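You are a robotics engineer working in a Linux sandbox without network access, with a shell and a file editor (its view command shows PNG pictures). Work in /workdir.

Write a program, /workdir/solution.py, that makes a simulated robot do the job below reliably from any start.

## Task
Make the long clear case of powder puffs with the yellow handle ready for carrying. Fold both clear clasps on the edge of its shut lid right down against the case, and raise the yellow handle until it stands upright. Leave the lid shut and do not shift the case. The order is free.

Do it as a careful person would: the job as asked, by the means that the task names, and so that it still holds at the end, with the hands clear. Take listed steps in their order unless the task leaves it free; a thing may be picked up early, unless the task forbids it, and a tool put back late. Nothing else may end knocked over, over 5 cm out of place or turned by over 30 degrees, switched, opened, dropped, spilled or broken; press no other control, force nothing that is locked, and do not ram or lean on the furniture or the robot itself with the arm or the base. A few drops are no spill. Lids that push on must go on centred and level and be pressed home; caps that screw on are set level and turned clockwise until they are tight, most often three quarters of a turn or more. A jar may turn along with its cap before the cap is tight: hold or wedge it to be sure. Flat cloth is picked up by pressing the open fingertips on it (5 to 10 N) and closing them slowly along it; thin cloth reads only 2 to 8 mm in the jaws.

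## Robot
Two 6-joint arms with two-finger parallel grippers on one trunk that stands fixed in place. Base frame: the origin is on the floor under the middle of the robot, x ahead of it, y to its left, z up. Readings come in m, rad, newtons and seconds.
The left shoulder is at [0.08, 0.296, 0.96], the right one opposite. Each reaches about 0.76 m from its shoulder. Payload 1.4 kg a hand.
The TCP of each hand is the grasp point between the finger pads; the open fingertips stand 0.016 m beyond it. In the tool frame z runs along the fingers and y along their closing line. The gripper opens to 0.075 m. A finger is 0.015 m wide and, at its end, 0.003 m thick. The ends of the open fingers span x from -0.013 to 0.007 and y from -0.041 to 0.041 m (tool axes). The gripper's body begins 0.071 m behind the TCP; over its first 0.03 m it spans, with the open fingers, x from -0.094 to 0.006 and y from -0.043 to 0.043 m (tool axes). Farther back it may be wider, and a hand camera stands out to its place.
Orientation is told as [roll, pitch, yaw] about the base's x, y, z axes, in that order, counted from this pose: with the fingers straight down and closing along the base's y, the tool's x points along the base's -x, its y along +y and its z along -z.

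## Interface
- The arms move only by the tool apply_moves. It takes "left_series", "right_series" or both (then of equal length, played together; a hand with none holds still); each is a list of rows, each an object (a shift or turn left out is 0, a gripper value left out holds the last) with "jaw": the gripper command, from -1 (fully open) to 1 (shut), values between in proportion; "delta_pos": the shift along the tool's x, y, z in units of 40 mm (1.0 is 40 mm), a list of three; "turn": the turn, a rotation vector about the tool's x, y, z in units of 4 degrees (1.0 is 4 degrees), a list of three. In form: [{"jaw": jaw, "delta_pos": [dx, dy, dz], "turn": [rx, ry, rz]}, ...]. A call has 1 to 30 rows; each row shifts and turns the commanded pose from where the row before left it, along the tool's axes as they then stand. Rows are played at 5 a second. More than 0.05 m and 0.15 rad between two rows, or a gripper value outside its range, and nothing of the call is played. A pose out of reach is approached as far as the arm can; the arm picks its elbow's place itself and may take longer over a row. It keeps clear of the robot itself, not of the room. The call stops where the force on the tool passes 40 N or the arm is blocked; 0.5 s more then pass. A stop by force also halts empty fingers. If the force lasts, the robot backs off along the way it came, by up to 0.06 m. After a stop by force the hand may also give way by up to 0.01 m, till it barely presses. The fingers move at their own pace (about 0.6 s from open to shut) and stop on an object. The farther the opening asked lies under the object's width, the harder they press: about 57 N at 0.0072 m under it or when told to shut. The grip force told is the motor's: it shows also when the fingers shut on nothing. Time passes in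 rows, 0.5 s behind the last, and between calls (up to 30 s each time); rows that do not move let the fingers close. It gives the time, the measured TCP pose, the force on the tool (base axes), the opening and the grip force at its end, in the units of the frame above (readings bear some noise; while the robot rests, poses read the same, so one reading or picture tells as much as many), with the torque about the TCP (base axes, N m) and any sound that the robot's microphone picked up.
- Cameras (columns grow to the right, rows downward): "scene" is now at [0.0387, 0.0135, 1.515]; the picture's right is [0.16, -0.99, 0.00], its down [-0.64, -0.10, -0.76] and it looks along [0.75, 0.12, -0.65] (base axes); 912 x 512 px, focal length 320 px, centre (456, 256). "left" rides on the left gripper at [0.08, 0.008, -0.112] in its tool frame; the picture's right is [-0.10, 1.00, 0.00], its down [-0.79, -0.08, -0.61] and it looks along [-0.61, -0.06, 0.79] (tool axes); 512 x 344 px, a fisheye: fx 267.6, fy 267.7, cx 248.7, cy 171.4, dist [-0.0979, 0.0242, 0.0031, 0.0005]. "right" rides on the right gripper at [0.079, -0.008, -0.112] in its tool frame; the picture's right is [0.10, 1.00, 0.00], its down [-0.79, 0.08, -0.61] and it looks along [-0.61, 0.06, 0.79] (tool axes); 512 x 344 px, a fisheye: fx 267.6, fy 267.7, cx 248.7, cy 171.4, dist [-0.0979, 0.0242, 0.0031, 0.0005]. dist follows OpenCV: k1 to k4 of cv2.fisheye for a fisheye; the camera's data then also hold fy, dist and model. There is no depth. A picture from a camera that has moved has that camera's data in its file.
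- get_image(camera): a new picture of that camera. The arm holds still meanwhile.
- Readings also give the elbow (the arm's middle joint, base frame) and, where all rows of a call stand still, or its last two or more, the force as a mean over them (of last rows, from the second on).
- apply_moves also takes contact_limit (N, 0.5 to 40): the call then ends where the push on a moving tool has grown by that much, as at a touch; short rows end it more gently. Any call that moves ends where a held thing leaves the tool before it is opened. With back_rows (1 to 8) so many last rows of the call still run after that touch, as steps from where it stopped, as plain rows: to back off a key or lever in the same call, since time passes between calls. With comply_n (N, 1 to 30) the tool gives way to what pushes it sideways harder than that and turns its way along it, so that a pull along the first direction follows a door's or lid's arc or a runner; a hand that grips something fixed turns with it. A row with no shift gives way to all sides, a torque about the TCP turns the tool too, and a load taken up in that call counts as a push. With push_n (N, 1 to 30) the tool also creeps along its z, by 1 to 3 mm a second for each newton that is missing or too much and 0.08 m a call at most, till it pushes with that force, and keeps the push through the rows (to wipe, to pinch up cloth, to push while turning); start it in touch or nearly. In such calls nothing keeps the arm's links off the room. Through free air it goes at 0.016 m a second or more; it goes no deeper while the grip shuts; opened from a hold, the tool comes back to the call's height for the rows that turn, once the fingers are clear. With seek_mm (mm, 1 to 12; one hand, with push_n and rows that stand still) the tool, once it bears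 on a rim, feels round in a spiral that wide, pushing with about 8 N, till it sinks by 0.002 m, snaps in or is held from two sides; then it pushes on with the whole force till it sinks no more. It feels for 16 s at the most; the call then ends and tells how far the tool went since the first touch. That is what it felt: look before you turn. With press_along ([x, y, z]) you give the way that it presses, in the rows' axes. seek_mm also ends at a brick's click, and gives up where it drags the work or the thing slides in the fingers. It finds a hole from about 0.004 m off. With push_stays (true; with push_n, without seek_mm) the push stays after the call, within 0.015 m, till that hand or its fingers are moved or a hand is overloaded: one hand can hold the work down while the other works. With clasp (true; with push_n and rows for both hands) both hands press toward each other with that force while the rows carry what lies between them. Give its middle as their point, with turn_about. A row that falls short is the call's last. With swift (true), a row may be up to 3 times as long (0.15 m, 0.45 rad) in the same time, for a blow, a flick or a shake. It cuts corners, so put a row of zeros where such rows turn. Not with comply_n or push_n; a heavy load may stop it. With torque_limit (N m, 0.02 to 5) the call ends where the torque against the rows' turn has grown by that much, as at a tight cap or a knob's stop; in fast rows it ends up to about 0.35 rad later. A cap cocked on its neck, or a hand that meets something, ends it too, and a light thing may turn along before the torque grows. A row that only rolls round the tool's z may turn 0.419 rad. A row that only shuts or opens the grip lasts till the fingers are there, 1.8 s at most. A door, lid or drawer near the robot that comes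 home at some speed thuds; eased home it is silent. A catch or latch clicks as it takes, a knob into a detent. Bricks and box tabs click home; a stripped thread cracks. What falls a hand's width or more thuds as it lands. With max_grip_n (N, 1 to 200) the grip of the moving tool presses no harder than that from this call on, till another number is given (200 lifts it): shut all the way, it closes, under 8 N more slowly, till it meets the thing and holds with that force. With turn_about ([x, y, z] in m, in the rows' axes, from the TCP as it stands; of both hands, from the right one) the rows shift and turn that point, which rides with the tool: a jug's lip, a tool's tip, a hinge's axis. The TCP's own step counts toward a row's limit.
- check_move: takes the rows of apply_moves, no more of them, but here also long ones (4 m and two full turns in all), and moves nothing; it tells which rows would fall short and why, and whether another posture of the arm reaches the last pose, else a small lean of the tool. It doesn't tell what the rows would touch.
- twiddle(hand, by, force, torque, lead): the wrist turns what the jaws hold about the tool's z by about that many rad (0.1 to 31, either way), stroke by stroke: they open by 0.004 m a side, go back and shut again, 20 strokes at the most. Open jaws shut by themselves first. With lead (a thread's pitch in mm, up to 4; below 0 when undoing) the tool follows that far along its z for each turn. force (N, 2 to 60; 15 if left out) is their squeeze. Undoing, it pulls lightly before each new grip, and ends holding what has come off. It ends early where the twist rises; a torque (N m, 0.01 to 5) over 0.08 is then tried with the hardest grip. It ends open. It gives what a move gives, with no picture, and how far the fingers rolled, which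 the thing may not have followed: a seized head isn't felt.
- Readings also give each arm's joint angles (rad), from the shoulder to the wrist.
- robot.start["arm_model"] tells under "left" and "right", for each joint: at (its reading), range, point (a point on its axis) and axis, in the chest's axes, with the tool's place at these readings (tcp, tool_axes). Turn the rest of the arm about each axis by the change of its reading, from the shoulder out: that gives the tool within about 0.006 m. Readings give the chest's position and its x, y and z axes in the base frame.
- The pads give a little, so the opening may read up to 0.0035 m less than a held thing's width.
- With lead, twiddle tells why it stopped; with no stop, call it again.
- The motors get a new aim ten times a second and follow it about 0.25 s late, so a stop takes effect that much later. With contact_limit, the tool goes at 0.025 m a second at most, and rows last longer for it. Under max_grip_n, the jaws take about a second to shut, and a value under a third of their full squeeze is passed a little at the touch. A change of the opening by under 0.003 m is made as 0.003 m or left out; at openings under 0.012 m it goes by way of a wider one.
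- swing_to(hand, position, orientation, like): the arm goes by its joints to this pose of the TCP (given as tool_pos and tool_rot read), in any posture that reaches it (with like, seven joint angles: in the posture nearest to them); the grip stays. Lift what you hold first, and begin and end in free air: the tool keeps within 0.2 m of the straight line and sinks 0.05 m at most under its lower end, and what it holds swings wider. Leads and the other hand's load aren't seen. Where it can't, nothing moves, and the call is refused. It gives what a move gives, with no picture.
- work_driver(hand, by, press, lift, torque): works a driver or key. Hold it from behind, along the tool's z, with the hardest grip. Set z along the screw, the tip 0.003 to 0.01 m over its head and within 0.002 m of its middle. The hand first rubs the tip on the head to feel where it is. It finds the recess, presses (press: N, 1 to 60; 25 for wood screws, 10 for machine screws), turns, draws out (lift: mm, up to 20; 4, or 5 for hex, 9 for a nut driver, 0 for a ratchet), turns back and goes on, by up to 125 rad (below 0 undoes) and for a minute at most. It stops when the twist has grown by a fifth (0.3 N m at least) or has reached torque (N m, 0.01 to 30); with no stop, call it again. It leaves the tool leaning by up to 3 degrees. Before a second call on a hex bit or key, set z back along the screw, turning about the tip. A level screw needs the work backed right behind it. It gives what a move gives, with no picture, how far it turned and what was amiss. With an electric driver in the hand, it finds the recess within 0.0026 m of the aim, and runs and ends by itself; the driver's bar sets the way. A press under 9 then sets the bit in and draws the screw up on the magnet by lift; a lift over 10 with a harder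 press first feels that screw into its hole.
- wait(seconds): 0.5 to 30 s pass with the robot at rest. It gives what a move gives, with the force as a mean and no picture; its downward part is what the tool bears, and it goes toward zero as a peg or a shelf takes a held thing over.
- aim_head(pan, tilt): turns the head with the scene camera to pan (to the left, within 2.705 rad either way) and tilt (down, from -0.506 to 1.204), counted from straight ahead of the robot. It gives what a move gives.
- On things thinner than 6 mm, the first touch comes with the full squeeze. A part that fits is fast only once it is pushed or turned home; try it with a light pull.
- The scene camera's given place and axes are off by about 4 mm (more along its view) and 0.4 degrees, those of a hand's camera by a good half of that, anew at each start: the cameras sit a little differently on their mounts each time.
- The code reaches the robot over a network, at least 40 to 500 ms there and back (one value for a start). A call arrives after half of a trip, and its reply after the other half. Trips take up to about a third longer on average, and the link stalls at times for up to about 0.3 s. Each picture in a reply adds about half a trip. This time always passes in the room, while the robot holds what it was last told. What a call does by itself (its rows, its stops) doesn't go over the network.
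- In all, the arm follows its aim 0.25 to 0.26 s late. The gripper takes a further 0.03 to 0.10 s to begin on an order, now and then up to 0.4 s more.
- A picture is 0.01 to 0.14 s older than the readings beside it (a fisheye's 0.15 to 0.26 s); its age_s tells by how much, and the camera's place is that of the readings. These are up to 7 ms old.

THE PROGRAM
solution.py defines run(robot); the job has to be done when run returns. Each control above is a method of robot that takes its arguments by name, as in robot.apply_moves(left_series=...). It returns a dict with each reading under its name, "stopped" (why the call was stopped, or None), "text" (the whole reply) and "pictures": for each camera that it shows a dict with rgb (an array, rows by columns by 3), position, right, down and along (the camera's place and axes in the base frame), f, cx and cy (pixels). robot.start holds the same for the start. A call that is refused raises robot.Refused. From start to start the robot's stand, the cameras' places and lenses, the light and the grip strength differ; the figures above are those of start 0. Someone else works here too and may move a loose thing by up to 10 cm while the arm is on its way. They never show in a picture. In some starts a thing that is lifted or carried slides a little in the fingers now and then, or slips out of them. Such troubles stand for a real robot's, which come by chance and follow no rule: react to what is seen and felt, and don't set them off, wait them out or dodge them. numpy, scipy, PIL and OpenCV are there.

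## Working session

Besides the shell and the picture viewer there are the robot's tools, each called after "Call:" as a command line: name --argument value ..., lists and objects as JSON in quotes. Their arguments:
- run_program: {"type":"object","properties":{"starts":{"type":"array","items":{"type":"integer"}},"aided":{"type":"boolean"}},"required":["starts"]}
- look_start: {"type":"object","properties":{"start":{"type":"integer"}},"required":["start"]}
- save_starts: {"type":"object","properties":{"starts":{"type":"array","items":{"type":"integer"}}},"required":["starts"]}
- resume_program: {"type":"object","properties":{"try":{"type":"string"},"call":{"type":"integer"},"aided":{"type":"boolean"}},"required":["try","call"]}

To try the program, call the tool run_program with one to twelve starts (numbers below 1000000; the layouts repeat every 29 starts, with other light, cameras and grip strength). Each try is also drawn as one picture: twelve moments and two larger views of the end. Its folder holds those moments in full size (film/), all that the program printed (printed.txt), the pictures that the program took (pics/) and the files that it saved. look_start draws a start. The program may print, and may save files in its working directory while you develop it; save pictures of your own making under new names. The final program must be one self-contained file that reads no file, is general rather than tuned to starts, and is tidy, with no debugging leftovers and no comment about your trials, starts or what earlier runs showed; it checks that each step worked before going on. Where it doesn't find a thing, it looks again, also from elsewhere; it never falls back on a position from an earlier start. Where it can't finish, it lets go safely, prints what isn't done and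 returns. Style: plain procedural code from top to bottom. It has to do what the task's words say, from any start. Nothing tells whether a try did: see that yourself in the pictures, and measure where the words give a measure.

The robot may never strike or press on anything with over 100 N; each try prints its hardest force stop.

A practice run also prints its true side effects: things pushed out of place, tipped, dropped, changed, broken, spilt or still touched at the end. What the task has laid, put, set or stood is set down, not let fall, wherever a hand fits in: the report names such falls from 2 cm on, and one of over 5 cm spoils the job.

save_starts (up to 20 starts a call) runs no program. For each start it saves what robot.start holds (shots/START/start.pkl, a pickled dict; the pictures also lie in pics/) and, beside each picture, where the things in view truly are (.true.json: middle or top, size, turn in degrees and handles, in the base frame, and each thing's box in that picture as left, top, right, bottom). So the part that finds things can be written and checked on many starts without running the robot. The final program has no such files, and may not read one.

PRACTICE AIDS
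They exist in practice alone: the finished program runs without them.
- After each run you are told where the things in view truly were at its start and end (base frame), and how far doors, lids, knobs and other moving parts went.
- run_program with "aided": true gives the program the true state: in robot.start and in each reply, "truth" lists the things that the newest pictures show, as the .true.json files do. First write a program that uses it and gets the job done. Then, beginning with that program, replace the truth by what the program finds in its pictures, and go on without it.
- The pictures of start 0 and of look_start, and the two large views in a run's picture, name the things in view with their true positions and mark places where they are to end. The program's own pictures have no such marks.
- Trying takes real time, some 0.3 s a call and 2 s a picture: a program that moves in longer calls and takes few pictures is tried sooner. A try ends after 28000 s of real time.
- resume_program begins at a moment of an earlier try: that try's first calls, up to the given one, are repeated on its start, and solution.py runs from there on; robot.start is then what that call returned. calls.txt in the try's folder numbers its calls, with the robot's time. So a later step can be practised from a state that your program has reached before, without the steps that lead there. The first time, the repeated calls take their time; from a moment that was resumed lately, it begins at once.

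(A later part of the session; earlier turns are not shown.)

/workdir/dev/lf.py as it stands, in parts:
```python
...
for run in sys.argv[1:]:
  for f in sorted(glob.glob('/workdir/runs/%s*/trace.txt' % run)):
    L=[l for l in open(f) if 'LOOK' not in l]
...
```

Call:
run_program --starts '[308,339,369,400,431,461,491,521,527,573,583,613]' --aided false

```text
start 308: the program ran to its end; ended at 136 s after 71 calls; force stops 0; side effects: none; picture: runs/035_start308/film.png
truly, at the start (base frame, m): carry handle middle [0.572, 0.077, 0.829], turned to -0.0 degrees (shut 0.0, open 90.0); stained powder puff middle [0.46, 0.136, 0.779]; powder puff middle [0.469, 0.128, 0.778]; powder puff middle [0.478, 0.125, 0.779]; powder puff middle [0.484, 0.12, 0.78]; powder puff middle [0.492, 0.104, 0.777]; powder puff middle [0.508, 0.096, 0.78]; powder puff middle [0.51, 0.086, 0.777]; puff case lid middle [0.552, 0.057, 0.822], turned to -0.0 degrees (shut 0.0, open 184.0); powder puff middle [0.525, 0.083, 0.778]; powder puff middle [0.525, 0.071, 0.777]; powder puff middle [0.543, 0.056, 0.777]; powder puff middle [0.543, 0.068, 0.779]; powder puff middle [0.554, 0.044, 0.775]; powder puff middle [0.562, 0.038, 0.778]; powder puff middle [0.566, 0.028, 0.777]
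truly, at the end (base frame, m): left clasp middle [0.461, 0.069, 0.807], turned to -0.0 degrees (shut 0.0, open 100.0); right clasp middle [0.567, -0.034, 0.807], turned to -0.0 degrees (shut 0.0, open 100.0); carry handle middle [0.554, 0.059, 0.858], turned to 87.0 degrees (shut 0.0, open 90.0); powder compact lid middle [0.243, 0.614, 0.799], turned to 110.0 degrees (shut 0.0, open 125.0); powder compact middle [0.198, 0.58, 0.756], turned -53.0 degrees; stained powder puff middle [0.464, 0.135, 0.779]; powder puff middle [0.47, 0.128, 0.778]; powder puff middle [0.479, 0.126, 0.779]; powder puff middle [0.485, 0.12, 0.78]; powder puff middle [0.494, 0.104, 0.777]; powder puff middle [0.503, 0.102, 0.776]; powder puff middle [0.509, 0.097, 0.78]; swatch tile middle [0.078, 0.658, 0.753], turned -41.0 degrees; powder puff middle [0.512, 0.087, 0.777]; powder puff middle [0.527, 0.084, 0.778]
truly, parts that move: carry handle turns from 0 (shut) to 90 (open) degrees: -0 at the start, -0 to 87 on the way, 87 at the end; puff case lid turns from 0 (shut) to 184 (open) degrees: -0 at the start, -0 to 0.3 on the way, -0 at the end; powder compact lid turns from 0 (shut) to 125 (open) degrees: 110 at the start, 110 to 110 on the way, 110 at the end; left clasp turns from 0 (shut) to 100 (open) degrees: 74.8 at the start, -0 to 74.8 on the way, -0 at the end; right clasp turns from 0 (shut) to 100 (open) degrees: 74.8 at the start, -0 to 74.8 on the way, -0 at the end
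Both clasps clicked shut and the handle stands upright.

start 339: the program ran to its end; ended at 135 s after 69 calls; force stops 0; side effects: none; picture: runs/035_start339/film.png
truly, at the start (base frame, m): left clasp middle [0.455, 0.065, 0.817], turned to 74.8 degrees (shut 0.0, open 100.0); right clasp middle [0.56, -0.04, 0.817], turned to 74.8 degrees (shut 0.0, open 100.0); carry handle middle [0.572, 0.077, 0.829], turned to -0.0 degrees (shut 0.0, open 90.0); stained powder puff middle [0.46, 0.136, 0.779]; powder puff middle [0.468, 0.128, 0.778]; powder puff middle [0.478, 0.125, 0.779]; powder puff middle [0.484, 0.12, 0.78]; powder puff middle [0.492, 0.104, 0.777]; powder puff middle [0.501, 0.101, 0.776]; powder puff middle [0.508, 0.096, 0.78]; powder puff middle [0.51, 0.086, 0.777]; powder puff middle [0.525, 0.084, 0.778]; puff case lid middle [0.552, 0.057, 0.822], turned to -0.0 degrees (shut 0.0, open 184.0); powder puff middle [0.525, 0.071, 0.777]; powder puff middle [0.543, 0.068, 0.779]; powder puff middle [0.543, 0.057, 0.777]
truly, at the end (base frame, m): left clasp middle [0.461, 0.068, 0.807], turned to -0.0 degrees (shut 0.0, open 100.0); right clasp middle [0.568, -0.035, 0.807], turned to -0.0 degrees (shut 0.0, open 100.0); carry handle middle [0.554, 0.057, 0.858], turned to 89.6 degrees (shut 0.0, open 90.0); stained powder puff middle [0.461, 0.135, 0.779]; powder puff middle [0.469, 0.127, 0.778]; powder puff middle [0.478, 0.124, 0.779]; powder puff middle [0.485, 0.119, 0.78]; powder puff middle [0.493, 0.103, 0.777]; powder puff middle [0.502, 0.101, 0.776]; powder puff middle [0.509, 0.096, 0.78]; powder puff middle [0.512, 0.085, 0.777]; powder puff middle [0.526, 0.083, 0.778]
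truly, parts that move: left clasp turns from 0 (shut) to 100 (open) degrees: 74.8 at the start, -0 to 74.8 on the way, -0 at the end; right clasp turns from 0 (shut) to 100 (open) degrees: 74.8 at the start, -0 to 74.8 on the way, -0 at the end; carry handle turns from 0 (shut) to 90 (open) degrees: -0 at the start, -0 to 89.6 on the way, 89.6 at the end; puff case lid turns from 0 (shut) to 184 (open) degrees: -0 at the start, -0 to 0.1 on the way, -0 at the end; powder compact lid turns from 0 (shut) to 125 (open) degrees: 110 at the start, 110 to 110 on the way, 110 at the end
Both clasps clicked shut and the handle stands upright.

start 369: the program ran to its end; ended at 137 s after 73 calls; force stops 0; side effects: none; picture: runs/035_start369/film.png
truly, at the start (base frame, m): carry handle middle [0.572, 0.077, 0.829], turned to -0.0 degrees (shut 0.0, open 90.0); stained powder puff middle [0.46, 0.136, 0.779]; powder puff middle [0.468, 0.128, 0.778]; powder puff middle [0.478, 0.125, 0.779]; powder puff middle [0.484, 0.12, 0.78]; powder puff middle [0.492, 0.104, 0.777]; powder puff middle [0.501, 0.101, 0.776]; powder puff middle [0.508, 0.096, 0.78]; powder puff middle [0.51, 0.086, 0.777]; puff case lid middle [0.552, 0.057, 0.822], turned to -0.0 degrees (shut 0.0, open 184.0); powder puff middle [0.525, 0.084, 0.778]; powder puff middle [0.525, 0.071, 0.777]; powder puff middle [0.543, 0.068, 0.779]; powder puff middle [0.543, 0.057, 0.777]; puff case middle [0.55, 0.055, 0.779], turned -45.0 degrees; powder puff middle [0.554, 0.044, 0.775]
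truly, at the end (base frame, m): left clasp middle [0.461, 0.076, 0.807], turned to -0.0 degrees (shut 0.0, open 100.0); right clasp middle [0.566, -0.03, 0.807], turned to -0.0 degrees (shut 0.0, open 100.0); carry handle middle [0.554, 0.063, 0.858], turned to 88.5 degrees (shut 0.0, open 90.0); powder compact lid middle [0.243, 0.614, 0.799], turned to 110.0 degrees (shut 0.0, open 125.0); powder compact middle [0.198, 0.58, 0.756], turned -53.0 degrees; stained powder puff middle [0.463, 0.143, 0.779]; powder puff middle [0.471, 0.134, 0.778]; powder puff middle [0.48, 0.132, 0.779]; powder puff middle [0.486, 0.126, 0.78]; powder puff middle [0.494, 0.11, 0.777]; swatch tile middle [0.078, 0.658, 0.753], turned -41.0 degrees; powder puff middle [0.503, 0.107, 0.776]; powder puff middle [0.51, 0.102, 0.78]; powder puff middle [0.512, 0.092, 0.777]
truly, parts that move: carry handle turns from 0 (shut) to 90 (open) degrees: -0 at the start, -0 to 88.5 on the way, 88.5 at the end; puff case lid turns from 0 (shut) to 184 (open) degrees: -0 at the start, -0 to 0.2 on the way, -0 at the end; powder compact lid turns from 0 (shut) to 125 (open) degrees: 110 at the start, 110 to 110 on the way, 110 at the end; left clasp turns from 0 (shut) to 100 (open) degrees: 74.8 at the start, -0 to 74.8 on the way, -0 at the end; right clasp turns from 0 (shut) to 100 (open) degrees: 74.8 at the start, -0 to 74.8 on the way, -0 at the end
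Both clasps clicked shut and the handle stands upright.

start 400: the program ran to its end; ended at 130 s after 64 calls; force stops 0; side effects: none; picture: runs/035_start400/film.png
truly, at the start (base frame, m): left clasp middle [0.455, 0.065, 0.817], turned to 74.8 degrees (shut 0.0, open 100.0); right clasp middle [0.56, -0.04, 0.817], turned to 74.8 degrees (shut 0.0, open 100.0); carry handle middle [0.572, 0.077, 0.829], turned to -0.0 degrees (shut 0.0, open 90.0); stained powder puff middle [0.46, 0.136, 0.779]; powder puff middle [0.468, 0.128, 0.778]; powder puff middle [0.478, 0.125, 0.779]; powder puff middle [0.484, 0.12, 0.78]; powder puff middle [0.492, 0.104, 0.777]; powder puff middle [0.501, 0.101, 0.776]; powder puff middle [0.508, 0.096, 0.78]; powder puff middle [0.51, 0.086, 0.777]; puff case lid middle [0.552, 0.057, 0.822], turned to -0.0 degrees (shut 0.0, open 184.0); powder puff middle [0.525, 0.084, 0.778]; powder puff middle [0.525, 0.071, 0.777]; powder puff middle [0.543, 0.068, 0.779]; powder puff middle [0.543, 0.057, 0.777]
truly, at the end (base frame, m): left clasp middle [0.468, 0.073, 0.807], turned to -0.0 degrees (shut 0.0, open 100.0); right clasp middle [0.571, -0.033, 0.807], turned to -0.0 degrees (shut 0.0, open 100.0); carry handle middle [0.559, 0.059, 0.858], turned to 90.8 degrees (shut 0.0, open 90.0); powder compact lid middle [0.243, 0.614, 0.799], turned to 110.0 degrees (shut 0.0, open 125.0); powder compact middle [0.198, 0.58, 0.756], turned -53.0 degrees; stained powder puff middle [0.47, 0.141, 0.779]; powder puff middle [0.477, 0.132, 0.778]; powder puff middle [0.487, 0.129, 0.779]; powder puff middle [0.493, 0.124, 0.78]; powder puff middle [0.501, 0.108, 0.777]; powder puff middle [0.51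, 0.105, 0.776]; powder puff middle [0.516, 0.1, 0.78]; powder puff middle [0.519, 0.089, 0.777]
truly, parts that move: left clasp turns from 0 (shut) to 100 (open) degrees: 74.8 at the start, -0 to 74.8 on the way, -0 at the end; right clasp turns from 0 (shut) to 100 (open) degrees: 74.8 at the start, -0 to 74.8 on the way, -0 at the end; carry handle turns from 0 (shut) to 90 (open) degrees: -0 at the start, -0 to 90.8 on the way, 90.8 at the end; puff case lid turns from 0 (shut) to 184 (open) degrees: -0 at the start, -0 to -0 on the way, -0 at the end; powder compact lid turns from 0 (shut) to 125 (open) degrees: 110 at the start, 110 to 110 on the way, 110 at the end
Both clasps clicked shut and the handle stands upright.

start 431: the program ran to its end; ended at 136 s after 73 calls; force stops 0; side effects: none; picture: runs/035_start431/film.png
truly, at the start (base frame, m): carry handle middle [0.572, 0.077, 0.829], turned to -0.0 degrees (shut 0.0, open 90.0); stained powder puff middle [0.46, 0.136, 0.779]; powder puff middle [0.468, 0.128, 0.778]; powder puff middle [0.478, 0.125, 0.779]; powder puff middle [0.484, 0.12, 0.78]; powder puff middle [0.492, 0.104, 0.777]; powder puff middle [0.508, 0.096, 0.78]; powder puff middle [0.51, 0.086, 0.777]; powder puff middle [0.525, 0.084, 0.778]; puff case lid middle [0.552, 0.057, 0.822], turned to -0.0 degrees (shut 0.0, open 184.0); powder puff middle [0.525, 0.071, 0.777]; powder puff middle [0.543, 0.068, 0.779]; powder puff middle [0.543, 0.057, 0.777]; puff case middle [0.55, 0.055, 0.779], turned -45.0 degrees; powder puff middle [0.554, 0.044, 0.775]; powder puff middle [0.562, 0.038, 0.778]
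truly, at the end (base frame, m): left clasp middle [0.462, 0.075, 0.807], turned to -0.0 degrees (shut 0.0, open 100.0); right clasp middle [0.565, -0.032, 0.807], turned to -0.0 degrees (shut 0.0, open 100.0); carry handle middle [0.555, 0.061, 0.858], turned to 87.7 degrees (shut 0.0, open 90.0); powder compact lid middle [0.243, 0.614, 0.799], turned to 110.0 degrees (shut 0.0, open 125.0); powder compact middle [0.198, 0.58, 0.756], turned -53.0 degrees; stained powder puff middle [0.464, 0.142, 0.779]; powder puff middle [0.472, 0.133, 0.778]; powder puff middle [0.481, 0.131, 0.779]; powder puff middle [0.488, 0.125, 0.78]; powder puff middle [0.495, 0.109, 0.777]; powder puff middle [0.505, 0.106, 0.776]; powder puff middle [0.511, 0.101, 0.78]; swatch tile middle [0.078, 0.658, 0.753], turned -41.0 degrees; powder puff middle [0.513, 0.091, 0.777]; powder puff middle [0.528, 0.088, 0.778]
truly, parts that move: carry handle turns from 0 (shut) to 90 (open) degrees: -0 at the start, -0 to 87.7 on the way, 87.7 at the end; puff case lid turns from 0 (shut) to 184 (open) degrees: -0 at the start, -0 to 0.2 on the way, -0 at the end; powder compact lid turns from 0 (shut) to 125 (open) degrees: 110 at the start, 110 to 110 on the way, 110 at the end; left clasp turns from 0 (shut) to 100 (open) degrees: 74.8 at the start, -0 to 74.8 on the way, -0 at the end; right clasp turns from 0 (shut) to 100 (open) degrees: 74.8 at the start, -0 to 74.8 on the way, -0 at the end
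Both clasps clicked shut and the handle stands upright.

start 461: the program ran to its end; ended at 134 s after 68 calls; force stops 0; side effects: none; picture: runs/035_start461/film.png
truly, at the start (base frame, m): left clasp middle [0.455, 0.065, 0.817], turned to 74.8 degrees (shut 0.0, open 100.0); carry handle middle [0.572, 0.077, 0.829], turned to -0.0 degrees (shut 0.0, open 90.0); stained powder puff middle [0.46, 0.136, 0.779]; powder puff middle [0.469, 0.128, 0.778]; powder puff middle [0.478, 0.125, 0.779]; powder puff middle [0.484, 0.12, 0.78]; powder puff middle [0.492, 0.104, 0.777]; powder puff middle [0.501, 0.101, 0.776]; powder puff middle [0.508, 0.096, 0.78]; powder puff middle [0.51, 0.086, 0.777]; puff case lid middle [0.552, 0.057, 0.822], turned to -0.0 degrees (shut 0.0, open 184.0); powder puff middle [0.525, 0.083, 0.778]; powder puff middle [0.525, 0.071, 0.777]; powder puff middle [0.543, 0.068, 0.779]; powder puff middle [0.543, 0.056, 0.777]; puff case middle [0.55, 0.055, 0.779], turned -45.0 degrees
truly, at the end (base frame, m): left clasp middle [0.461, 0.07, 0.807], turned to -0.0 degrees (shut 0.0, open 100.0); right clasp middle [0.565, -0.035, 0.807], turned to -0.0 degrees (shut 0.0, open 100.0); carry handle middle [0.553, 0.057, 0.858], turned to 90.2 degrees (shut 0.0, open 90.0); powder compact lid middle [0.243, 0.614, 0.799], turned to 110.0 degrees (shut 0.0, open 125.0); powder compact middle [0.198, 0.58, 0.756], turned -53.0 degrees; stained powder puff middle [0.461, 0.137, 0.779]; powder puff middle [0.47, 0.129, 0.778]; powder puff middle [0.479, 0.126, 0.779]; powder puff middle [0.485, 0.121, 0.78]; powder puff middle [0.493, 0.105, 0.777]; powder puff middle [0.503, 0.102, 0.776]; powder puff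 middle [0.509, 0.097, 0.78]; powder puff middle [0.512, 0.087, 0.777]
truly, parts that move: left clasp turns from 0 (shut) to 100 (open) degrees: 74.8 at the start, -0 to 74.8 on the way, -0 at the end; carry handle turns from 0 (shut) to 90 (open) degrees: -0 at the start, -0 to 90.2 on the way, 90.2 at the end; puff case lid turns from 0 (shut) to 184 (open) degrees: -0 at the start, -0 to -0 on the way, -0 at the end; powder compact lid turns from 0 (shut) to 125 (open) degrees: 110 at the start, 110 to 110 on the way, 110 at the end; right clasp turns from 0 (shut) to 100 (open) degrees: 74.8 at the start, -0 to 74.8 on the way, -0 at the end
Both clasps clicked shut and the handle stands upright.

start 491: the program ran to its end; ended at 140 s after 72 calls; force stops 0; side effects: none; picture: runs/035_start491/film.png
truly, at the start (base frame, m): left clasp middle [0.455, 0.065, 0.817], turned to 74.8 degrees (shut 0.0, open 100.0); carry handle middle [0.572, 0.077, 0.829], turned to -0.0 degrees (shut 0.0, open 90.0); stained powder puff middle [0.46, 0.136, 0.779]; powder puff middle [0.468, 0.128, 0.778]; powder puff middle [0.478, 0.125, 0.779]; powder puff middle [0.484, 0.12, 0.78]; powder puff middle [0.492, 0.104, 0.777]; powder puff middle [0.508, 0.096, 0.78]; powder puff middle [0.51, 0.086, 0.777]; powder puff middle [0.525, 0.084, 0.778]; puff case lid middle [0.552, 0.057, 0.822], turned to -0.0 degrees (shut 0.0, open 184.0); powder puff middle [0.525, 0.071, 0.777]; powder puff middle [0.543, 0.068, 0.779]; powder puff middle [0.543, 0.057, 0.777]; puff case middle [0.55, 0.055, 0.779], turned -45.0 degrees; powder puff middle [0.554, 0.044, 0.775]
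truly, at the end (base frame, m): left clasp middle [0.459, 0.068, 0.807], turned to -0.0 degrees (shut 0.0, open 100.0); right clasp middle [0.566, -0.034, 0.807], turned to -0.0 degrees (shut 0.0, open 100.0); carry handle middle [0.55, 0.056, 0.858], turned to 93.7 degrees (shut 0.0, open 90.0); powder compact lid middle [0.243, 0.614, 0.799], turned to 110.0 degrees (shut 0.0, open 125.0); powder compact middle [0.198, 0.58, 0.756], turned -53.0 degrees; stained powder puff middle [0.458, 0.135, 0.779]; powder puff middle [0.466, 0.127, 0.778]; powder puff middle [0.476, 0.125, 0.779]; powder puff middle [0.482, 0.119, 0.78]; powder puff middle [0.49, 0.103, 0.777]; powder puff middle [0.5, 0.101, 0.776]; powder puff middle [0.506, 0.096, 0.78]; swatch tile middle [0.078, 0.658, 0.753], turned -41.0 degrees; powder puff middle [0.509, 0.086, 0.777]; powder puff middle [0.524, 0.084, 0.778]
truly, parts that move: left clasp turns from 0 (shut) to 100 (open) degrees: 74.8 at the start, -0 to 74.8 on the way, -0 at the end; carry handle turns from 0 (shut) to 90 (open) degrees: -0 at the start, -0 to 93.7 on the way, 93.7 at the end; puff case lid turns from 0 (shut) to 184 (open) degrees: -0 at the start, -0 to -0 on the way, -0 at the end; powder compact lid turns from 0 (shut) to 125 (open) degrees: 110 at the start, 110 to 110 on the way, 110 at the end; right clasp turns from 0 (shut) to 100 (open) degrees: 74.8 at the start, -0 to 74.8 on the way, -0 at the end
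Both clasps clicked shut and the handle stands upright.

start 521: the program ran to its end; ended at 139 s after 66 calls; force stops 0; side effects: none; picture: runs/035_start521/film.png
truly, at the start (base frame, m): carry handle middle [0.572, 0.077, 0.829], turned to -0.0 degrees (shut 0.0, open 90.0); stained powder puff middle [0.46, 0.136, 0.779]; powder puff middle [0.469, 0.128, 0.778]; powder puff middle [0.478, 0.125, 0.779]; powder puff middle [0.484, 0.12, 0.78]; powder puff middle [0.492, 0.104, 0.777]; powder puff middle [0.508, 0.096, 0.78]; powder puff middle [0.51, 0.086, 0.777]; puff case lid middle [0.552, 0.057, 0.822], turned to -0.0 degrees (shut 0.0, open 184.0); powder puff middle [0.525, 0.083, 0.778]; powder puff middle [0.525, 0.071, 0.777]; powder puff middle [0.543, 0.068, 0.779]; powder puff middle [0.543, 0.056, 0.777]; puff case middle [0.55, 0.055, 0.779], turned -45.0 degrees; powder puff middle [0.554, 0.044, 0.775]; powder puff middle [0.562, 0.038, 0.778]
truly, at the end (base frame, m): left clasp middle [0.461, 0.072, 0.807], turned to -0.0 degrees (shut 0.0, open 100.0); right clasp middle [0.566, -0.033, 0.807], turned to -0.0 degrees (shut 0.0, open 100.0); carry handle middle [0.554, 0.06, 0.858], turned to 87.5 degrees (shut 0.0, open 90.0); powder compact lid middle [0.243, 0.614, 0.799], turned to 110.0 degrees (shut 0.0, open 125.0); powder compact middle [0.198, 0.58, 0.756], turned -53.0 degrees; stained powder puff middle [0.461, 0.138, 0.779]; powder puff middle [0.47, 0.13, 0.778]; powder puff middle [0.479, 0.128, 0.779]; powder puff middle [0.485, 0.123, 0.78]; powder puff middle [0.493, 0.106, 0.777]; powder puff middle [0.503, 0.104, 0.776]; powder puff middle [0.509, 0.099, 0.78]; powder puff middle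 [0.511, 0.088, 0.777]
truly, parts that move: carry handle turns from 0 (shut) to 90 (open) degrees: -0 at the start, -0 to 87.5 on the way, 87.5 at the end; puff case lid turns from 0 (shut) to 184 (open) degrees: -0 at the start, -0 to 0.1 on the way, -0 at the end; powder compact lid turns from 0 (shut) to 125 (open) degrees: 110 at the start, 110 to 110 on the way, 110 at the end; left clasp turns from 0 (shut) to 100 (open) degrees: 74.8 at the start, -0 to 74.8 on the way, -0 at the end; right clasp turns from 0 (shut) to 100 (open) degrees: 74.8 at the start, -0 to 74.8 on the way, -0 at the end
Both clasps clicked shut and the handle stands upright.

start 527: the program ran to its end; ended at 151 s after 74 calls; force stops 0; side effects: none; picture: runs/035_start527/film.png
truly, at the start (base frame, m): left clasp middle [0.317, -0.326, 0.817], turned to 74.8 degrees (shut 0.0, open 100.0); right clasp middle [0.317, -0.474, 0.817], turned to 74.8 degrees (shut 0.0, open 100.0); carry handle middle [0.409, -0.4, 0.829], turned to -0.0 degrees (shut 0.0, open 90.0); puff case lid middle [0.38, -0.4, 0.822], turned to -0.0 degrees (shut 0.0, open 184.0); powder puff middle [0.371, -0.325, 0.777]; powder puff middle [0.377, -0.308, 0.78]; powder puff middle [0.377, -0.341, 0.78]; powder puff middle [0.372, -0.291, 0.778]; powder puff middle [0.376, -0.299, 0.779]; powder puff middle [0.372, -0.35, 0.777]; stained powder puff middle [0.372, -0.279, 0.779]; powder puff middle [0.376, -0.333, 0.776]; powder puff middle [0.372, -0.371, 0.777]; powder puff middle [0.38, -0.363, 0.778]; powder puff middle [0.382, -0.386, 0.779]; powder puff middle [0.374, -0.395, 0.777]
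truly, at the end (base frame, m): left clasp middle [0.326, -0.327, 0.807], turned to -0.0 degrees (shut 0.0, open 100.0); right clasp middle [0.329, -0.475, 0.807], turned to -0.0 degrees (shut 0.0, open 100.0); carry handle middle [0.383, -0.4, 0.858], turned to 91.3 degrees (shut 0.0, open 90.0); puff case lid middle [0.384, -0.4, 0.822], turned to -0.0 degrees (shut 0.0, open 184.0); powder puff middle [0.375, -0.371, 0.777]; powder puff middle [0.375, -0.35, 0.777]; powder puff middle [0.38, -0.341, 0.78]; powder puff middle [0.378, -0.394, 0.777]; powder puff middle [0.386, -0.386, 0.779]; powder puff middle [0.384, -0.362, 0.778]; powder puff middle [0.374, -0.325, 0.777]; powder puff middle [0.379, -0.421, 0.778]; powder puff middle [0.379, -0.333, 0.776]; powder puff middle [0.377, -0.411, 0.775]; powder puff middle [0.375, -0.43, 0.777]; powder puff middle [0.379, -0.307, 0.78]
truly, parts that move: left clasp turns from 0 (shut) to 100 (open) degrees: 74.8 at the start, -0 to 74.8 on the way, -0 at the end; right clasp turns from 0 (shut) to 100 (open) degrees: 74.8 at the start, -0 to 74.8 on the way, -0 at the end; carry handle turns from 0 (shut) to 90 (open) degrees: -0 at the start, -0 to 91.3 on the way, 91.3 at the end; puff case lid turns from 0 (shut) to 184 (open) degrees: -0 at the start, -0 to -0 on the way, -0 at the end
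Both clasps clicked shut and the handle stands upright.

start 573: the program ran to its end; ended at 144 s after 74 calls; force stops 0; side effects: none; picture: runs/035_start573/film.png
truly, at the start (base frame, m): left clasp middle [0.384, 0.065, 0.817], turned to 74.8 degrees (shut 0.0, open 100.0); carry handle middle [0.501, 0.077, 0.829], turned to -0.0 degrees (shut 0.0, open 90.0); stained powder puff middle [0.39, 0.136, 0.779]; powder puff middle [0.398, 0.128, 0.778]; powder puff middle [0.407, 0.125, 0.779]; powder puff middle [0.413, 0.12, 0.78]; powder puff middle [0.421, 0.104, 0.777]; powder puff middle [0.431, 0.101, 0.776]; powder puff middle [0.437, 0.096, 0.78]; powder puff middle [0.44, 0.086, 0.777]; puff case lid middle [0.481, 0.057, 0.822], turned to -0.0 degrees (shut 0.0, open 184.0); powder puff middle [0.455, 0.084, 0.778]; powder puff middle [0.455, 0.071, 0.777]; powder puff middle [0.473, 0.068, 0.779]; powder puff middle [0.473, 0.057, 0.777]; puff case middle [0.479, 0.055, 0.779], turned -45.0 degrees
truly, at the end (base frame, m): left clasp middle [0.394, 0.07, 0.807], turned to -0.0 degrees (shut 0.0, open 100.0); right clasp middle [0.499, -0.035, 0.807], turned to -0.0 degrees (shut 0.0, open 100.0); carry handle middle [0.486, 0.057, 0.858], turned to 91.0 degrees (shut 0.0, open 90.0); powder compact lid middle [0.172, 0.614, 0.799], turned to 110.0 degrees (shut 0.0, open 125.0); stained powder puff middle [0.395, 0.137, 0.779]; powder puff middle [0.403, 0.129, 0.778]; powder puff middle [0.413, 0.126, 0.779]; powder puff middle [0.419, 0.121, 0.78]; powder puff middle [0.427, 0.104, 0.777]; powder puff middle [0.436, 0.102, 0.776]; powder puff middle [0.443, 0.097, 0.78]; powder puff middle [0.445, 0.087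, 0.777]; locking flap middle [0.658, 0.421, 0.893], turned to -0.0 degrees (shut 0.0, open 100.0); powder puff middle [0.46, 0.084, 0.778]; powder puff middle [0.46, 0.072, 0.777]; puff case lid middle [0.486, 0.057, 0.822], turned to -0.0 degrees (shut 0.0, open 184.0)
truly, parts that move: left clasp turns from 0 (shut) to 100 (open) degrees: 74.8 at the start, -0 to 74.8 on the way, -0 at the end; carry handle turns from 0 (shut) to 90 (open) degrees: -0 at the start, -0 to 91 on the way, 91 at the end; puff case lid turns from 0 (shut) to 184 (open) degrees: -0 at the start, -0 to -0 on the way, -0 at the end; powder compact lid turns from 0 (shut) to 125 (open) degrees: 110 at the start, 110 to 110 on the way, 110 at the end; right clasp turns from 0 (shut) to 100 (open) degrees: 74.8 at the start, -0 to 74.8 on the way, -0 at the end; locking flap turns from 0 (shut) to 100 (open) degrees: -0 at the start, -0 to -0 on the way, -0 at the end
Both clasps clicked shut and the handle stands upright.

start 583: the program ran to its end; ended at 134 s after 71 calls; force stops 0; side effects: none; picture: runs/035_start583/film.png
truly, at the start (base frame, m): left clasp middle [0.455, 0.135, 0.817], turned to 74.8 degrees (shut 0.0, open 100.0); carry handle middle [0.572, 0.148, 0.829], turned to -0.0 degrees (shut 0.0, open 90.0); stained powder puff middle [0.46, 0.207, 0.779]; powder puff middle [0.469, 0.198, 0.778]; powder puff middle [0.478, 0.196, 0.779]; powder puff middle [0.484, 0.191, 0.78]; powder puff middle [0.492, 0.174, 0.777]; powder puff middle [0.501, 0.172, 0.776]; powder puff middle [0.508, 0.167, 0.78]; powder puff middle [0.51, 0.157, 0.777]; puff case lid middle [0.552, 0.127, 0.822], turned to -0.0 degrees (shut 0.0, open 184.0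); powder puff middle [0.525, 0.154, 0.778]; powder puff middle [0.525, 0.142, 0.777]; powder puff middle [0.543, 0.139, 0.779]; powder puff middle [0.543, 0.127, 0.777]; puff case middle [0.55, 0.125, 0.779], turned -45.0 degrees
truly, at the end (base frame, m): left clasp middle [0.463, 0.141, 0.807], turned to -0.0 degrees (shut 0.0, open 100.0); right clasp middle [0.569, 0.037, 0.807], turned to -0.0 degrees (shut 0.0, open 100.0); carry handle middle [0.554, 0.128, 0.858], turned to 93.8 degrees (shut 0.0, open 90.0); stained powder puff middle [0.464, 0.208, 0.779]; powder puff middle [0.472, 0.2, 0.778]; powder puff middle [0.481, 0.197, 0.779]; powder puff middle [0.488, 0.192, 0.78]; powder compact lid middle [0.243, 0.685, 0.799], turned to 110.0 degrees (shut 0.0, open 125.0); powder puff middle [0.496, 0.176, 0.777]; powder compact middle [0.198, 0.651, 0.756], turned -53.0 degrees; powder puff middle [0.505, 0.174, 0.776]; powder puff middle [0.511, 0.168, 0.78]; powder puff middle [0.514, 0.158, 0.777]; powder puff middle [0.529, 0.156, 0.778]; powder puff middle [0.529, 0.144, 0.777]; puff case lid middle [0.555, 0.129, 0.822], turned to -0.0 degrees (shut 0.0, open 184.0)
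truly, parts that move: left clasp turns from 0 (shut) to 100 (open) degrees: 74.8 at the start, -0 to 74.8 on the way, -0 at the end; carry handle turns from 0 (shut) to 90 (open) degrees: -0 at the start, -0 to 93.8 on the way, 93.8 at the end; puff case lid turns from 0 (shut) to 184 (open) degrees: -0 at the start, -0 to 0.3 on the way, -0 at the end; powder compact lid turns from 0 (shut) to 125 (open) degrees: 110 at the start, 110 to 110 on the way, 110 at the end; right clasp turns from 0 (shut) to 100 (open) degrees: 74.8 at the start, -0 to 74.8 on the way, -0 at the end
Both clasps clicked shut and the handle stands upright.

start 613: the program ran to its end; ended at 182 s after 86 calls; force stops 0; side effects: none; picture: runs/035_start613/film.png
truly, at the start (base frame, m): left clasp middle [0.42, 0.029, 0.817], turned to 74.8 degrees (shut 0.0, open 100.0); right clasp middle [0.524, -0.075, 0.817], turned to 74.8 degrees (shut 0.0, open 100.0); carry handle middle [0.537, 0.042, 0.829], turned to -0.0 degrees (shut 0.0, open 90.0); stained powder puff middle [0.425, 0.101, 0.779]; powder puff middle [0.433, 0.093, 0.778]; powder puff middle [0.443, 0.09, 0.779]; powder puff middle [0.449, 0.085, 0.78]; powder puff middle [0.457, 0.068, 0.777]; powder puff middle [0.466, 0.066, 0.776]; powder puff middle [0.472, 0.061, 0.78]; powder puff middle [0.475, 0.051, 0.777]; powder puff middle [0.49, 0.048, 0.778]; puff case lid middle [0.516, 0.021, 0.822], turned to -0.0 degrees (shut 0.0, open 184.0); powder puff middle [0.49, 0.036, 0.777]; powder puff middle [0.508, 0.033, 0.779]; powder puff middle [0.508, 0.021, 0.777]
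truly, at the end (base frame, m): left clasp middle [0.422, 0.032, 0.807], turned to -0.0 degrees (shut 0.0, open 100.0); right clasp middle [0.528, -0.072, 0.807], turned to -0.0 degrees (shut 0.0, open 100.0); carry handle middle [0.514, 0.02, 0.858], turned to 90.2 degrees (shut 0.0, open 90.0); powder compact lid middle [0.208, 0.579, 0.799], turned to 110.0 degrees (shut 0.0, open 125.0); powder compact middle [0.162, 0.545, 0.756], turned -53.0 degrees; stained powder puff middle [0.422, 0.099, 0.779]; powder puff middle [0.431, 0.091, 0.778]; powder puff middle [0.44, 0.088, 0.779]; powder puff middle [0.446, 0.083, 0.78]; powder puff middle [0.455, 0.067, 0.777]; powder puff middle [0.464, 0.065, 0.776]; swatch tile middle [0.042, 0.622, 0.753], turned -41.0 degrees; powder puff middle [0.47, 0.06, 0.78]; powder puff middle [0.473, 0.049, 0.777]; locking flap middle [0.693, 0.385, 0.893], turned to -0.0 degrees (shut 0.0, open 100.0); powder puff middle [0.488, 0.047, 0.778]
truly, parts that move: left clasp turns from 0 (shut) to 100 (open) degrees: 74.8 at the start, -0 to 74.8 on the way, -0 at the end; right clasp turns from 0 (shut) to 100 (open) degrees: 74.8 at the start, -0 to 74.8 on the way, -0 at the end; carry handle turns from 0 (shut) to 90 (open) degrees: -0 at the start, -0 to 90.2 on the way, 90.2 at the end; puff case lid turns from 0 (shut) to 184 (open) degrees: -0 at the start, -0 to 0.4 on the way, -0 at the end; powder compact lid turns from 0 (shut) to 125 (open) degrees: 110 at the start, 110 to 110 on the way, 110 at the end; locking flap turns from 0 (shut) to 100 (open) degrees: -0 at the start, -0 to -0 on the way, -0 at the end
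Both clasps clicked shut and the handle stands upright.
```

View /workdir/runs/035_start613/film.png

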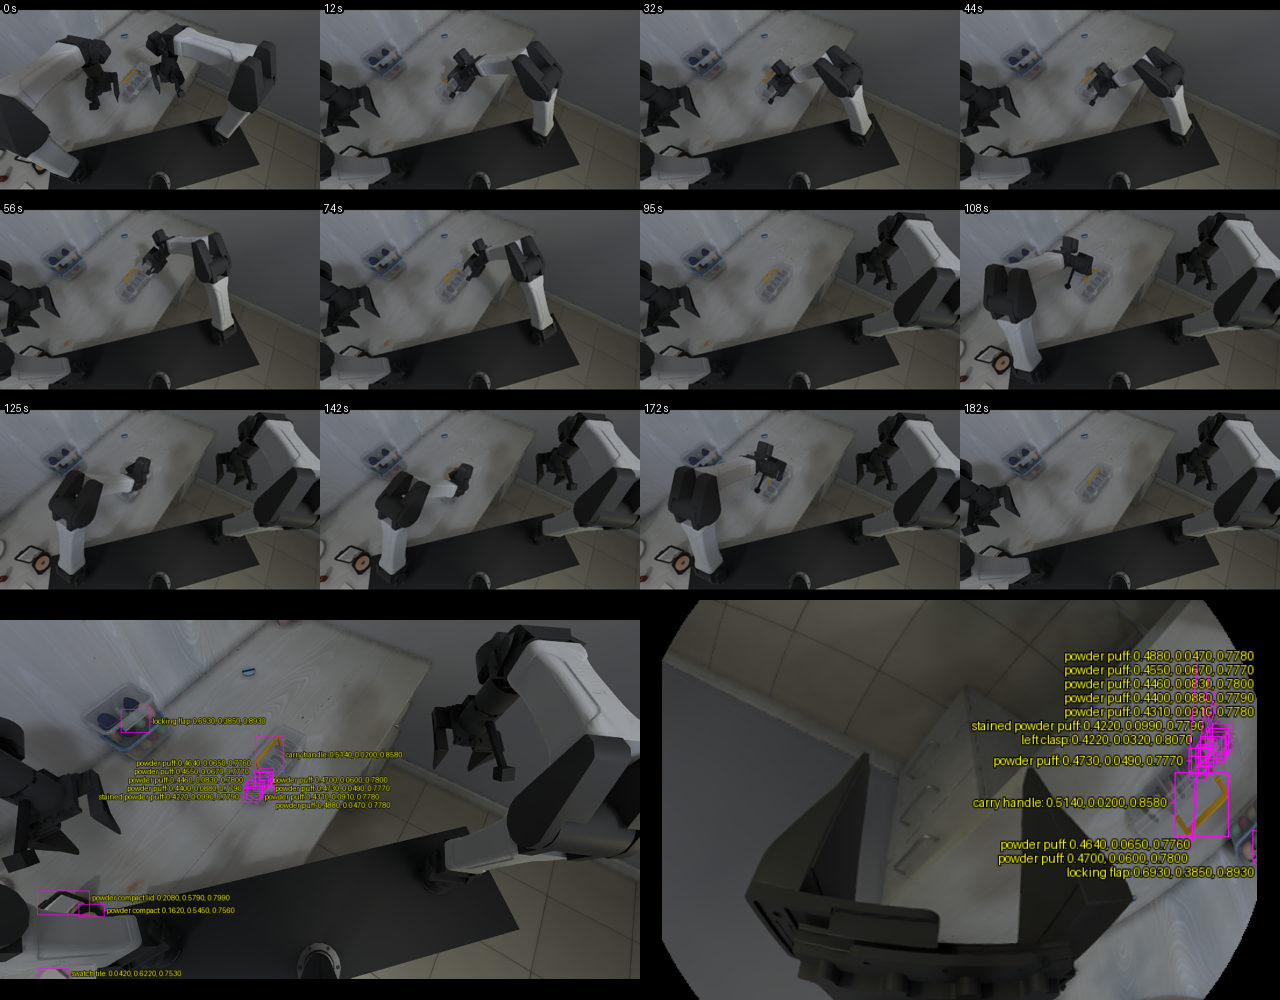

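```bash
cd /workdir/runs; ls -d 03[3-9]*; cut -c1-110 035_start613/calls.txt | sed -n 38,90p
```

```text
035_start308
035_start339
035_start369
035_start400
035_start431
035_start461
035_start491
035_start521
035_start527
035_start573
035_start583
035_start613
38 84.7 s apply_moves
39 86.3 s apply_moves
40 87.5 s apply_moves
41 89.9 s apply_moves
42 94.9 s apply_moves
43 98.4 s apply_moves
44 98.7 s get_image
45 102.2 s apply_moves
46 102.6 s get_image
47 104.3 s apply_moves
48 104.6 s get_image
49 108.1 s apply_moves
50 108.4 s get_image
51 110.1 s apply_moves
52 110.5 s get_image
53 112.9 s apply_moves
54 115.1 s apply_moves
55 116.5 s apply_moves
56 117.9 s apply_moves
57 120.3 s apply_moves
58 120.6 s get_image
59 124.8 s apply_moves
60 125.2 s get_image
61 126.9 s apply_moves
62 127.3 s get_image
63 130.8 s apply_moves
64 131.1 s get_image
65 132.8 s apply_moves
66 133.1 s get_image
67 135.6 s apply_moves
68 138.0 s apply_moves
69 142.3 s apply_moves
70 143.7 s apply_moves
71 145.2 s apply_moves
72 148.0 s apply_moves
73 148.3 s get_image
74 153.9 s apply_moves
75 155.5 s apply_moves
76 156.9 s apply_moves
77 157.2 s get_image
78 162.8 s apply_moves
79 164.4 s apply_moves
80 165.9 s apply_moves
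81 166.2 s get_image
82 171.9 s apply_moves
83 173.6 s apply_moves
84 175.0 s apply_moves
85 175.3 s get_image
86 181.4 s apply_moves
```

```bash
cd /workdir/runs; grep -E "lift_ha" 031_start30/trace.txt | cut -c1-175; echo; grep -E "lift_ha" 032_start1/trace.txt | cut -c1-175 | tail -24 | grep -vE "settle" ; echo; for f in 02[6-9]*/trace.txt 03[012]*/trace.txt; do grep -B2 -E "grip<lift_ha" $f | grep -A2 LOOK | awk -v f=$f '/LOOK/{match($0,/err \[[^]]*\]/); e=substr($0,RSTART,RLENGTH)} /grip</{match($0,/tip \[[^]]*\]/); t=substr($0,RSTART,RLENGTH); match($0,/gap [0-9.]+/); print f, e, t, substr($0,RSTART,RLENGTH)}'; done | sed 's#/trace.txt##' | awk '{print}' | sort -k1,1 | head -50
```

```text
 47   LOOK lift_ha<raise_h tip [ 5.5 27.5 60.8] ok sup 35 mis 0.50 H -1 err [  1.6  21.3 -22.3] [-0.   7.8  2.3] | case [0.7 2.1 0. ] 0.4 H -0 C [-0. -0.] L -0
 49   LOOK lift_ha<raise_h tip [ 4.5 25.8 28.4] ok sup 37 mis 0.44 H -1 err [  1.4  23.4 -23.9] [0.8 5.7 2.1] | case [0.7 2.1 0. ] 0.4 H -0 C [-0. -0.] L -0
 51   LOOK lift_ha<raise_h tip [-7.7 22.1 27.5] ok sup 46 mis 0.48 H -1 err [ -6.6  10.  -24.2] [-1.4  5.9  2.9] | case [0.7 2.1 0. ] 0.4 H -0 C [-0. -0.] L -0
 53   LOOK lift_ha<raise_h tip [ 1.1 33.8 13.3] ok sup 42 mis 0.49 H -1 err [ -9.3   7.2 -24. ] [-1.1  6.1  3.4] | case [0.7 2.1 0. ] 0.4 H -0 C [-0. -0.] L -0
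 54 t 99 l move<lift_ha    tip [ 2.  34.3 -6.5] off [ 2.  -0.1  3. ] F [ 1. -0.  3.] gap 29.6 G0 | case [0.7 2.1 0. ] 0.4 H -0 C [-0. -0.] L -0
 55 t101 l grip<lift_ha    tip [ 3.2 34.9 -5.7] off [3.2 0.5 3.9] F [ 2.  0. -1.] gap 15.6 G0 | case [0.7 0.7 1. ] 0.0 H 0 C [-0. -0.] L 0
 56 t102 l grip<lift_ha    tip [ 3.2 34.7 -5.9] off [3.2 0.4 3.7] F [-1. -1.  2.] gap 30.4 G0 | case [0.7 2.1 0. ] 0.0 H -0 C [-0. -0.] L -0
 57 t103 l move<lift_ha    tip [-4.1 33.  10.1] off [-0.6 -2.  -1.4] F [ 4.  0. -2.] gap 30.4 G0 | case [0.7 2.1 0. ] 0.0 H -0 C [-0. -0.] L -0
 61   LOOK lift_ha<raise_h tip [ 7.5 32.2 56.8] ok sup 37 mis 0.47 H -2 err [  1.7  24.3 -26.4] [-1.4  6.7  1.2] | case [0.7 2.1 0. ] 0.0 H -0 C [-0. -0.] L -0
 63   LOOK lift_ha<raise_h tip [ 1.7 19.1 33.7] ok sup 39 mis 0.47 H -2 err [  0.2  21.6 -21.4] [-0.1  7.2  1.7] | case [0.7 2.1 0. ] 0.0 H -0 C [-0. -0.] L -0
 65   LOOK lift_ha<raise_h tip [-3.9 24.  25.4] ok sup 45 mis 0.49 H -2 err [ -6.    9.5 -25.5] [-1.4  5.7  2.8] | case [0.7 2.1 0. ] 0.0 H -0 C [-0. -0.] L -0
 67   LOOK lift_ha<raise_h tip [ 1.3 33.8 11.2] ok sup 43 mis 0.48 H -2 err [ -7.8   7.7 -24.2] [-1.7  5.8  2.9] | case [0.7 2.1 0. ] 0.0 H -0 C [-0. -0.] L -0
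 68 t117 l move<lift_ha    tip [ 1.6 34.3 -5.7] off [1.6 0.2 4.5] F [3. 1. 4.] gap 27.0 G0 | case [1.4 2.8 0. ] 0.0 H -0 C [-0. -0.] L -0
 69 t119 l grip<lift_ha    tip [ 1.3 35.4 -6. ] off [1.4 1.3 4.2] F [-4. -1.  3.] gap 11.0 G16 | case [1.4 2.8 0. ] 0.0 H -0 C [-0. -0.] L 0
 70 t123 l move<lift_ha    tip [-2.8  8.  26.7] off [0.1 0.8 1.9] F [1. 0. 3.] gap 11.0 G27 | case [2.8 2.8 0. ] 0.4 H 56 C [-0. -0.] L -0
 71 t125 l grip<lift_ha    tip [-2.9  7.8 26.7] off [-0.1  0.6  1.8] F [ 2. -1.  1.] gap 30.0 G0 | case [2.8 2.8 0. ] 0.4 H 56 C [-0. -0.] L -0
 72 t126 l move<lift_ha    tip [-9.2  0.8 40.2] off [0.3 0.5 0.1] F [ 4.  1. -3.] gap 30.0 G0 | case [2.8 2.8 0. ] 0.4 H 56 C [-0. -0.] L -0

 67   LOOK lift_ha<raise_h tip [15.9 32.3 50.7] ok sup 37 mis 0.50 H -2 err [  2.4  23.8 -25.5] [-0.6  6.1  1.8] | case [0.  2.8 0. ] 0.4 H -0 C [-0. -0.] L -0
 69   LOOK lift_ha<raise_h tip [ 1.4 26.  29.8] ok sup 41 mis 0.44 H -2 err [  2.7  24.6 -23.7] [-0.4  6.6  1.1] | case [0.  2.8 0. ] 0.4 H -0 C [-0. -0.] L -0
 71   LOOK lift_ha<raise_h tip [ -8.7 -45.5  29.1] ok sup 46 mis 0.39 H -2 err [ -5.7  19.3 -23.3] [-1.   7.5  1.9] | case [0.  2.8 0. ] 0.4 H -0 C [-0. -0.] L -0
 76   LOOK lift_ha<raise_h tip [ 2.3 28.1 65.3] ok sup 37 mis 0.48 H -4 err [  2.5  21.4 -21.6] [-0.1  7.4  2.1] | case [0.  2.8 0. ] 0.4 H -0 C [-0. -0.] L -0
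 78   LOOK lift_ha<raise_h tip [ 4.7 25.5 29.4] ok sup 39 mis 0.45 H -4 err [  2.3  24.1 -23.8] [-0.4  6.6  1.6] | case [0.  2.8 0. ] 0.4 H -0 C [-0. -0.] L -0
 80   LOOK lift_ha<raise_h tip [-7.4 21.1 25.6] ok sup 44 mis 0.47 H -3 err [ -6.   10.2 -23.9] [-1.5  5.9  3. ] | case [0.  2.8 0. ] 0.4 H -0 C [-0. -0.] L -0
 82   LOOK lift_ha<raise_h tip [ 3.8 31.3  8.2] ok sup 42 mis 0.50 H -3 err [ -4.2   5.3 -25.4] [-1.6  5.8  1.5] | case [0.  2.8 0. ] 0.4 H -0 C [-0. -0.] L -0
 83 t149 l move<lift_ha    tip [ 1.6 34.6 -9. ] off [1.6 0.9 2.7] F [-2. -1.  2.] gap 29.7 G0 | case [0.  2.8 0. ] 0.4 H -0 C [-0. -0.] L -0
 84 t151 l grip<lift_ha    tip [ 2.9 37.3 -7.9] off [3.  3.6 3.8] F [-2. -2.  4.] gap 18.5 G17 | case [1.4 2.8 1. ] 0.8 H -0 C [-0. -0.] L 0
 85 t152 l grip<lift_ha    tip [ 3.2 36.9 -8. ] off [3.3 3.2 3.6] F [-1. -0.  2.] gap 29.4 G0 | case [1.4 1.4 0. ] 0.8 H -0 C [-0. -0.] L -0
 86 t154 l move<lift_ha    tip [-3.5 37.4  7.4] off [-0.1 -0.4 -1.9] F [ 5.  2. -1.] gap 29.4 G0 | case [1.4 1.4 0. ] 0.8 H -0 C [-0. -0.] L -0
 90   LOOK lift_ha<raise_h tip [ 7.3 27.4 62.3] ok sup 35 mis 0.50 H -1 err [  2.6  21.7 -21.5] [-0.4  7.8  1.9] | case [1.4 1.4 0. ] 0.8 H -0 C [-0. -0.] L -0
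 93   LOOK lift_ha<raise_h tip [ 4.4 25.9 26.5] ok sup 38 mis 0.46 H -1 err [  3.   23.1 -23.7] [-0.3  6.6  1.3] | case [1.4 1.4 0. ] 0.8 H -0 C [-0. -0.] L -0
 95   LOOK lift_ha<raise_h tip [-8.2 23.9 27.1] ok sup 44 mis 0.47 H -1 err [ -6.   10.8 -23.8] [-1.1  5.9  2.8] | case [1.4 1.4 0. ] 0.8 H -0 C [-0. -0.] L -0
 97   LOOK lift_ha<raise_h tip [ 1.  33.9 11.1] ok sup 42 mis 0.49 H -1 err [ -7.2   8.1 -24. ] [-1.2  6.   3. ] | case [1.4 1.4 0. ] 0.8 H -0 C [-0. -0.] L -0
 98 t170 l move<lift_ha    tip [ 1.6 34.7 -6.7] off [1.7 0.4 3.2] F [1. 0. 3.] gap 27.3 G0 | case [1.4 1.4 0. ] 0.8 H -0 C [-0. -0.] L -0
 99 t172 l grip<lift_ha    tip [ 2.8 36.9 -5.4] off [2.9 2.6 4.5] F [1. 1. 3.] gap 10.9 G24 | case [1.4 2.8 0. ] 0.4 H -0 C [-0. -0.] L 0
100 t176 l move<lift_ha    tip [-6.8  5.4 26.6] off [-2.3 -1.  -1.9] F [-0.  0.  2.] gap 10.9 G25 | case [-2.8 -0.   0. ] 1.6 H 56 C [-0. -0.] L 0
101 t177 l grip<lift_ha    tip [-5.8  5.8 28. ] off [-1.3 -0.6 -0.5] F [1. 0. 2.] gap 30.1 G0 | case [-2.8 -0.   0. ] 1.2 H 56 C [-0. -0.] L -0
102 t178 l move<lift_ha    tip [-12.1  -3.3  41.3] off [ 0.2 -1.4  0. ] F [ 6. -1. -4.] gap 30.1 G0 | case [-2.8 -0.   0. ] 1.2 H 56 C [-0. -0.] L -0

026_start0 err [ 0.9 -4.7 -6.1] tip [ 1.3 35.9 -7.7] gap 11.0
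026_start2 err [ 0.7 -1.1 -3.6] tip [ 1.7 35.2 -5.2] gap 10.9
026_start3 err [ -1.7   0.  -10.8] tip [ 0.8 34.8 -6.3] gap 11.2
026_start4 err [ -5.3   7.3 -15.9] tip [ 2.  35.9 -5.5] gap 10.8
027_start10 err [ 1.3 -4.3 -2. ] tip [ 0.  35.2 -5.4] gap 10.9
027_start11 err [ 4.2 -2.6 -2.1] tip [ 2.8 36.2 -6.8] gap 10.9
027_start12 err [ 6.9 -2.9 -6.6] tip [-0.6 35.7 -8.8] gap 10.9
027_start13 err [-2.8  4.1 -8.8] tip [ 1.1 37.2 -3.6] gap 10.9
027_start14 err [ 1.  -2.7 -1.3] tip [-0.2 35.5 -4.8] gap 11.0
027_start15 err [ 0.5 -1.9  0.7] tip [ 3.1 36.  -4.3] gap 10.7
027_start16 err [ 1.2 -1.3 -3.1] tip [ 1.5 34.8 -5.7] gap 11.2
027_start9 err [ 3.7  0.8 -2.7] tip [ 1.3 33.  -7.5] gap 11.0
029_start0 err [-0.3 -4.4 -6.1] tip [ 2.2 34.9 -8.3] gap 11.0
029_start10 err [ 1.3 -2.9 -1.5] tip [ 2.3 36.  -5.9] gap 10.9
029_start12 err [ 5.  -2.5 -5.8] tip [ 2.2 35.2 -8.8] gap 10.9
029_start8 err [ 5.9 -1.9 -7.2] tip [ 1.2 35.6 -7.7] gap 11.2
030_start1 err [ -4.8   7.  -25.8] tip [ 2.  35.7 -7.6] gap 11.2
030_start17 err [-1.2  1.2 -7.5] tip [ 1.7 36.2 -4.7] gap 10.9
030_start19 err [-0.6 -2.5 -1.2] tip [ 3.3 35.7 -5.8] gap 10.9
030_start22 err [-0.4 -0.3 -7.3] tip [ 2.5 35.4 -6. ] gap 10.9
030_start24 err [ 4.1 -4.5 -4.1] tip [ 0.5 35.7 -8.1] gap 11.0
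030_start5 err [ 2.5  3.5 -1.9] tip [-0.4 36.3 -6.6] gap 11.0
031_start30 err [ -7.8   7.7 -24.2] tip [ 1.3 35.4 -6. ] gap 11.0
031_start30 err [ -9.3   7.2 -24. ] tip [ 3.2 34.9 -5.7] gap 15.6
031_start31 err [ 0.5 -1.5 -4.1] tip [ 3.5 36.5 -6.1] gap 11.1
031_start32 err [ -0.2   0.2 -10.5] tip [ 1.9 35.9 -6.2] gap 10.9
031_start33 err [ -1.6   6.2 -19. ] tip [ 0.3 32.5 -7.8] gap 10.9
031_start34 err [ 2.8  3.1 -2.7] tip [ 0.9 35.1 -7.4] gap 10.8
031_start35 err [ 2.4 -1.   0.8] tip [ 2.8 37.  -6. ] gap 10.9
031_start36 err [ 2.  -4.3 -2.3] tip [ 2.6 36.4 -5.2] gap 11.2
031_start37 err [ 2.1 -1.3 -5.4] tip [ 3.2 36.2 -5. ] gap 11.0
031_start38 err [ 2.9 -0.4 -1.4] tip [ 3.1 36.6 -5.9] gap 11.1
031_start39 err [ 1.4 -3.3 -1.5] tip [ 2.2 37.1 -5.4] gap 11.1
031_start51 err [ 2.3 -0.6 -9. ] tip [ 1.  35.4 -7.8] gap 10.9
031_start63 err [ 2.7  3.3 -2.3] tip [-0.8 35.  -6.9] gap 11.0
032_start0 err [ 2.6 -4.7 -6. ] tip [ 1.  34.8 -7.7] gap 11.0
032_start1 err [ -4.2   5.3 -25.4] tip [ 2.9 37.3 -7.9] gap 18.5
032_start1 err [ -7.2   8.1 -24. ] tip [ 2.8 36.9 -5.4] gap 10.9
032_start2 err [ 5.1 -1.4 -7.4] tip [ 0.8 35.9 -8.5] gap 10.9
032_start22 err [ 2.5  1.5 -9.3] tip [ 2.2 35.9 -8.3] gap 10.9
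032_start5 err [ 2.9  4.1 -2.4] tip [ 1.6 36.  -7.2] gap 11.2
032_start7 err [ 4.7 -2.6 -6.1] tip [ 0.6 34.1 -9.3] gap 11.0
```

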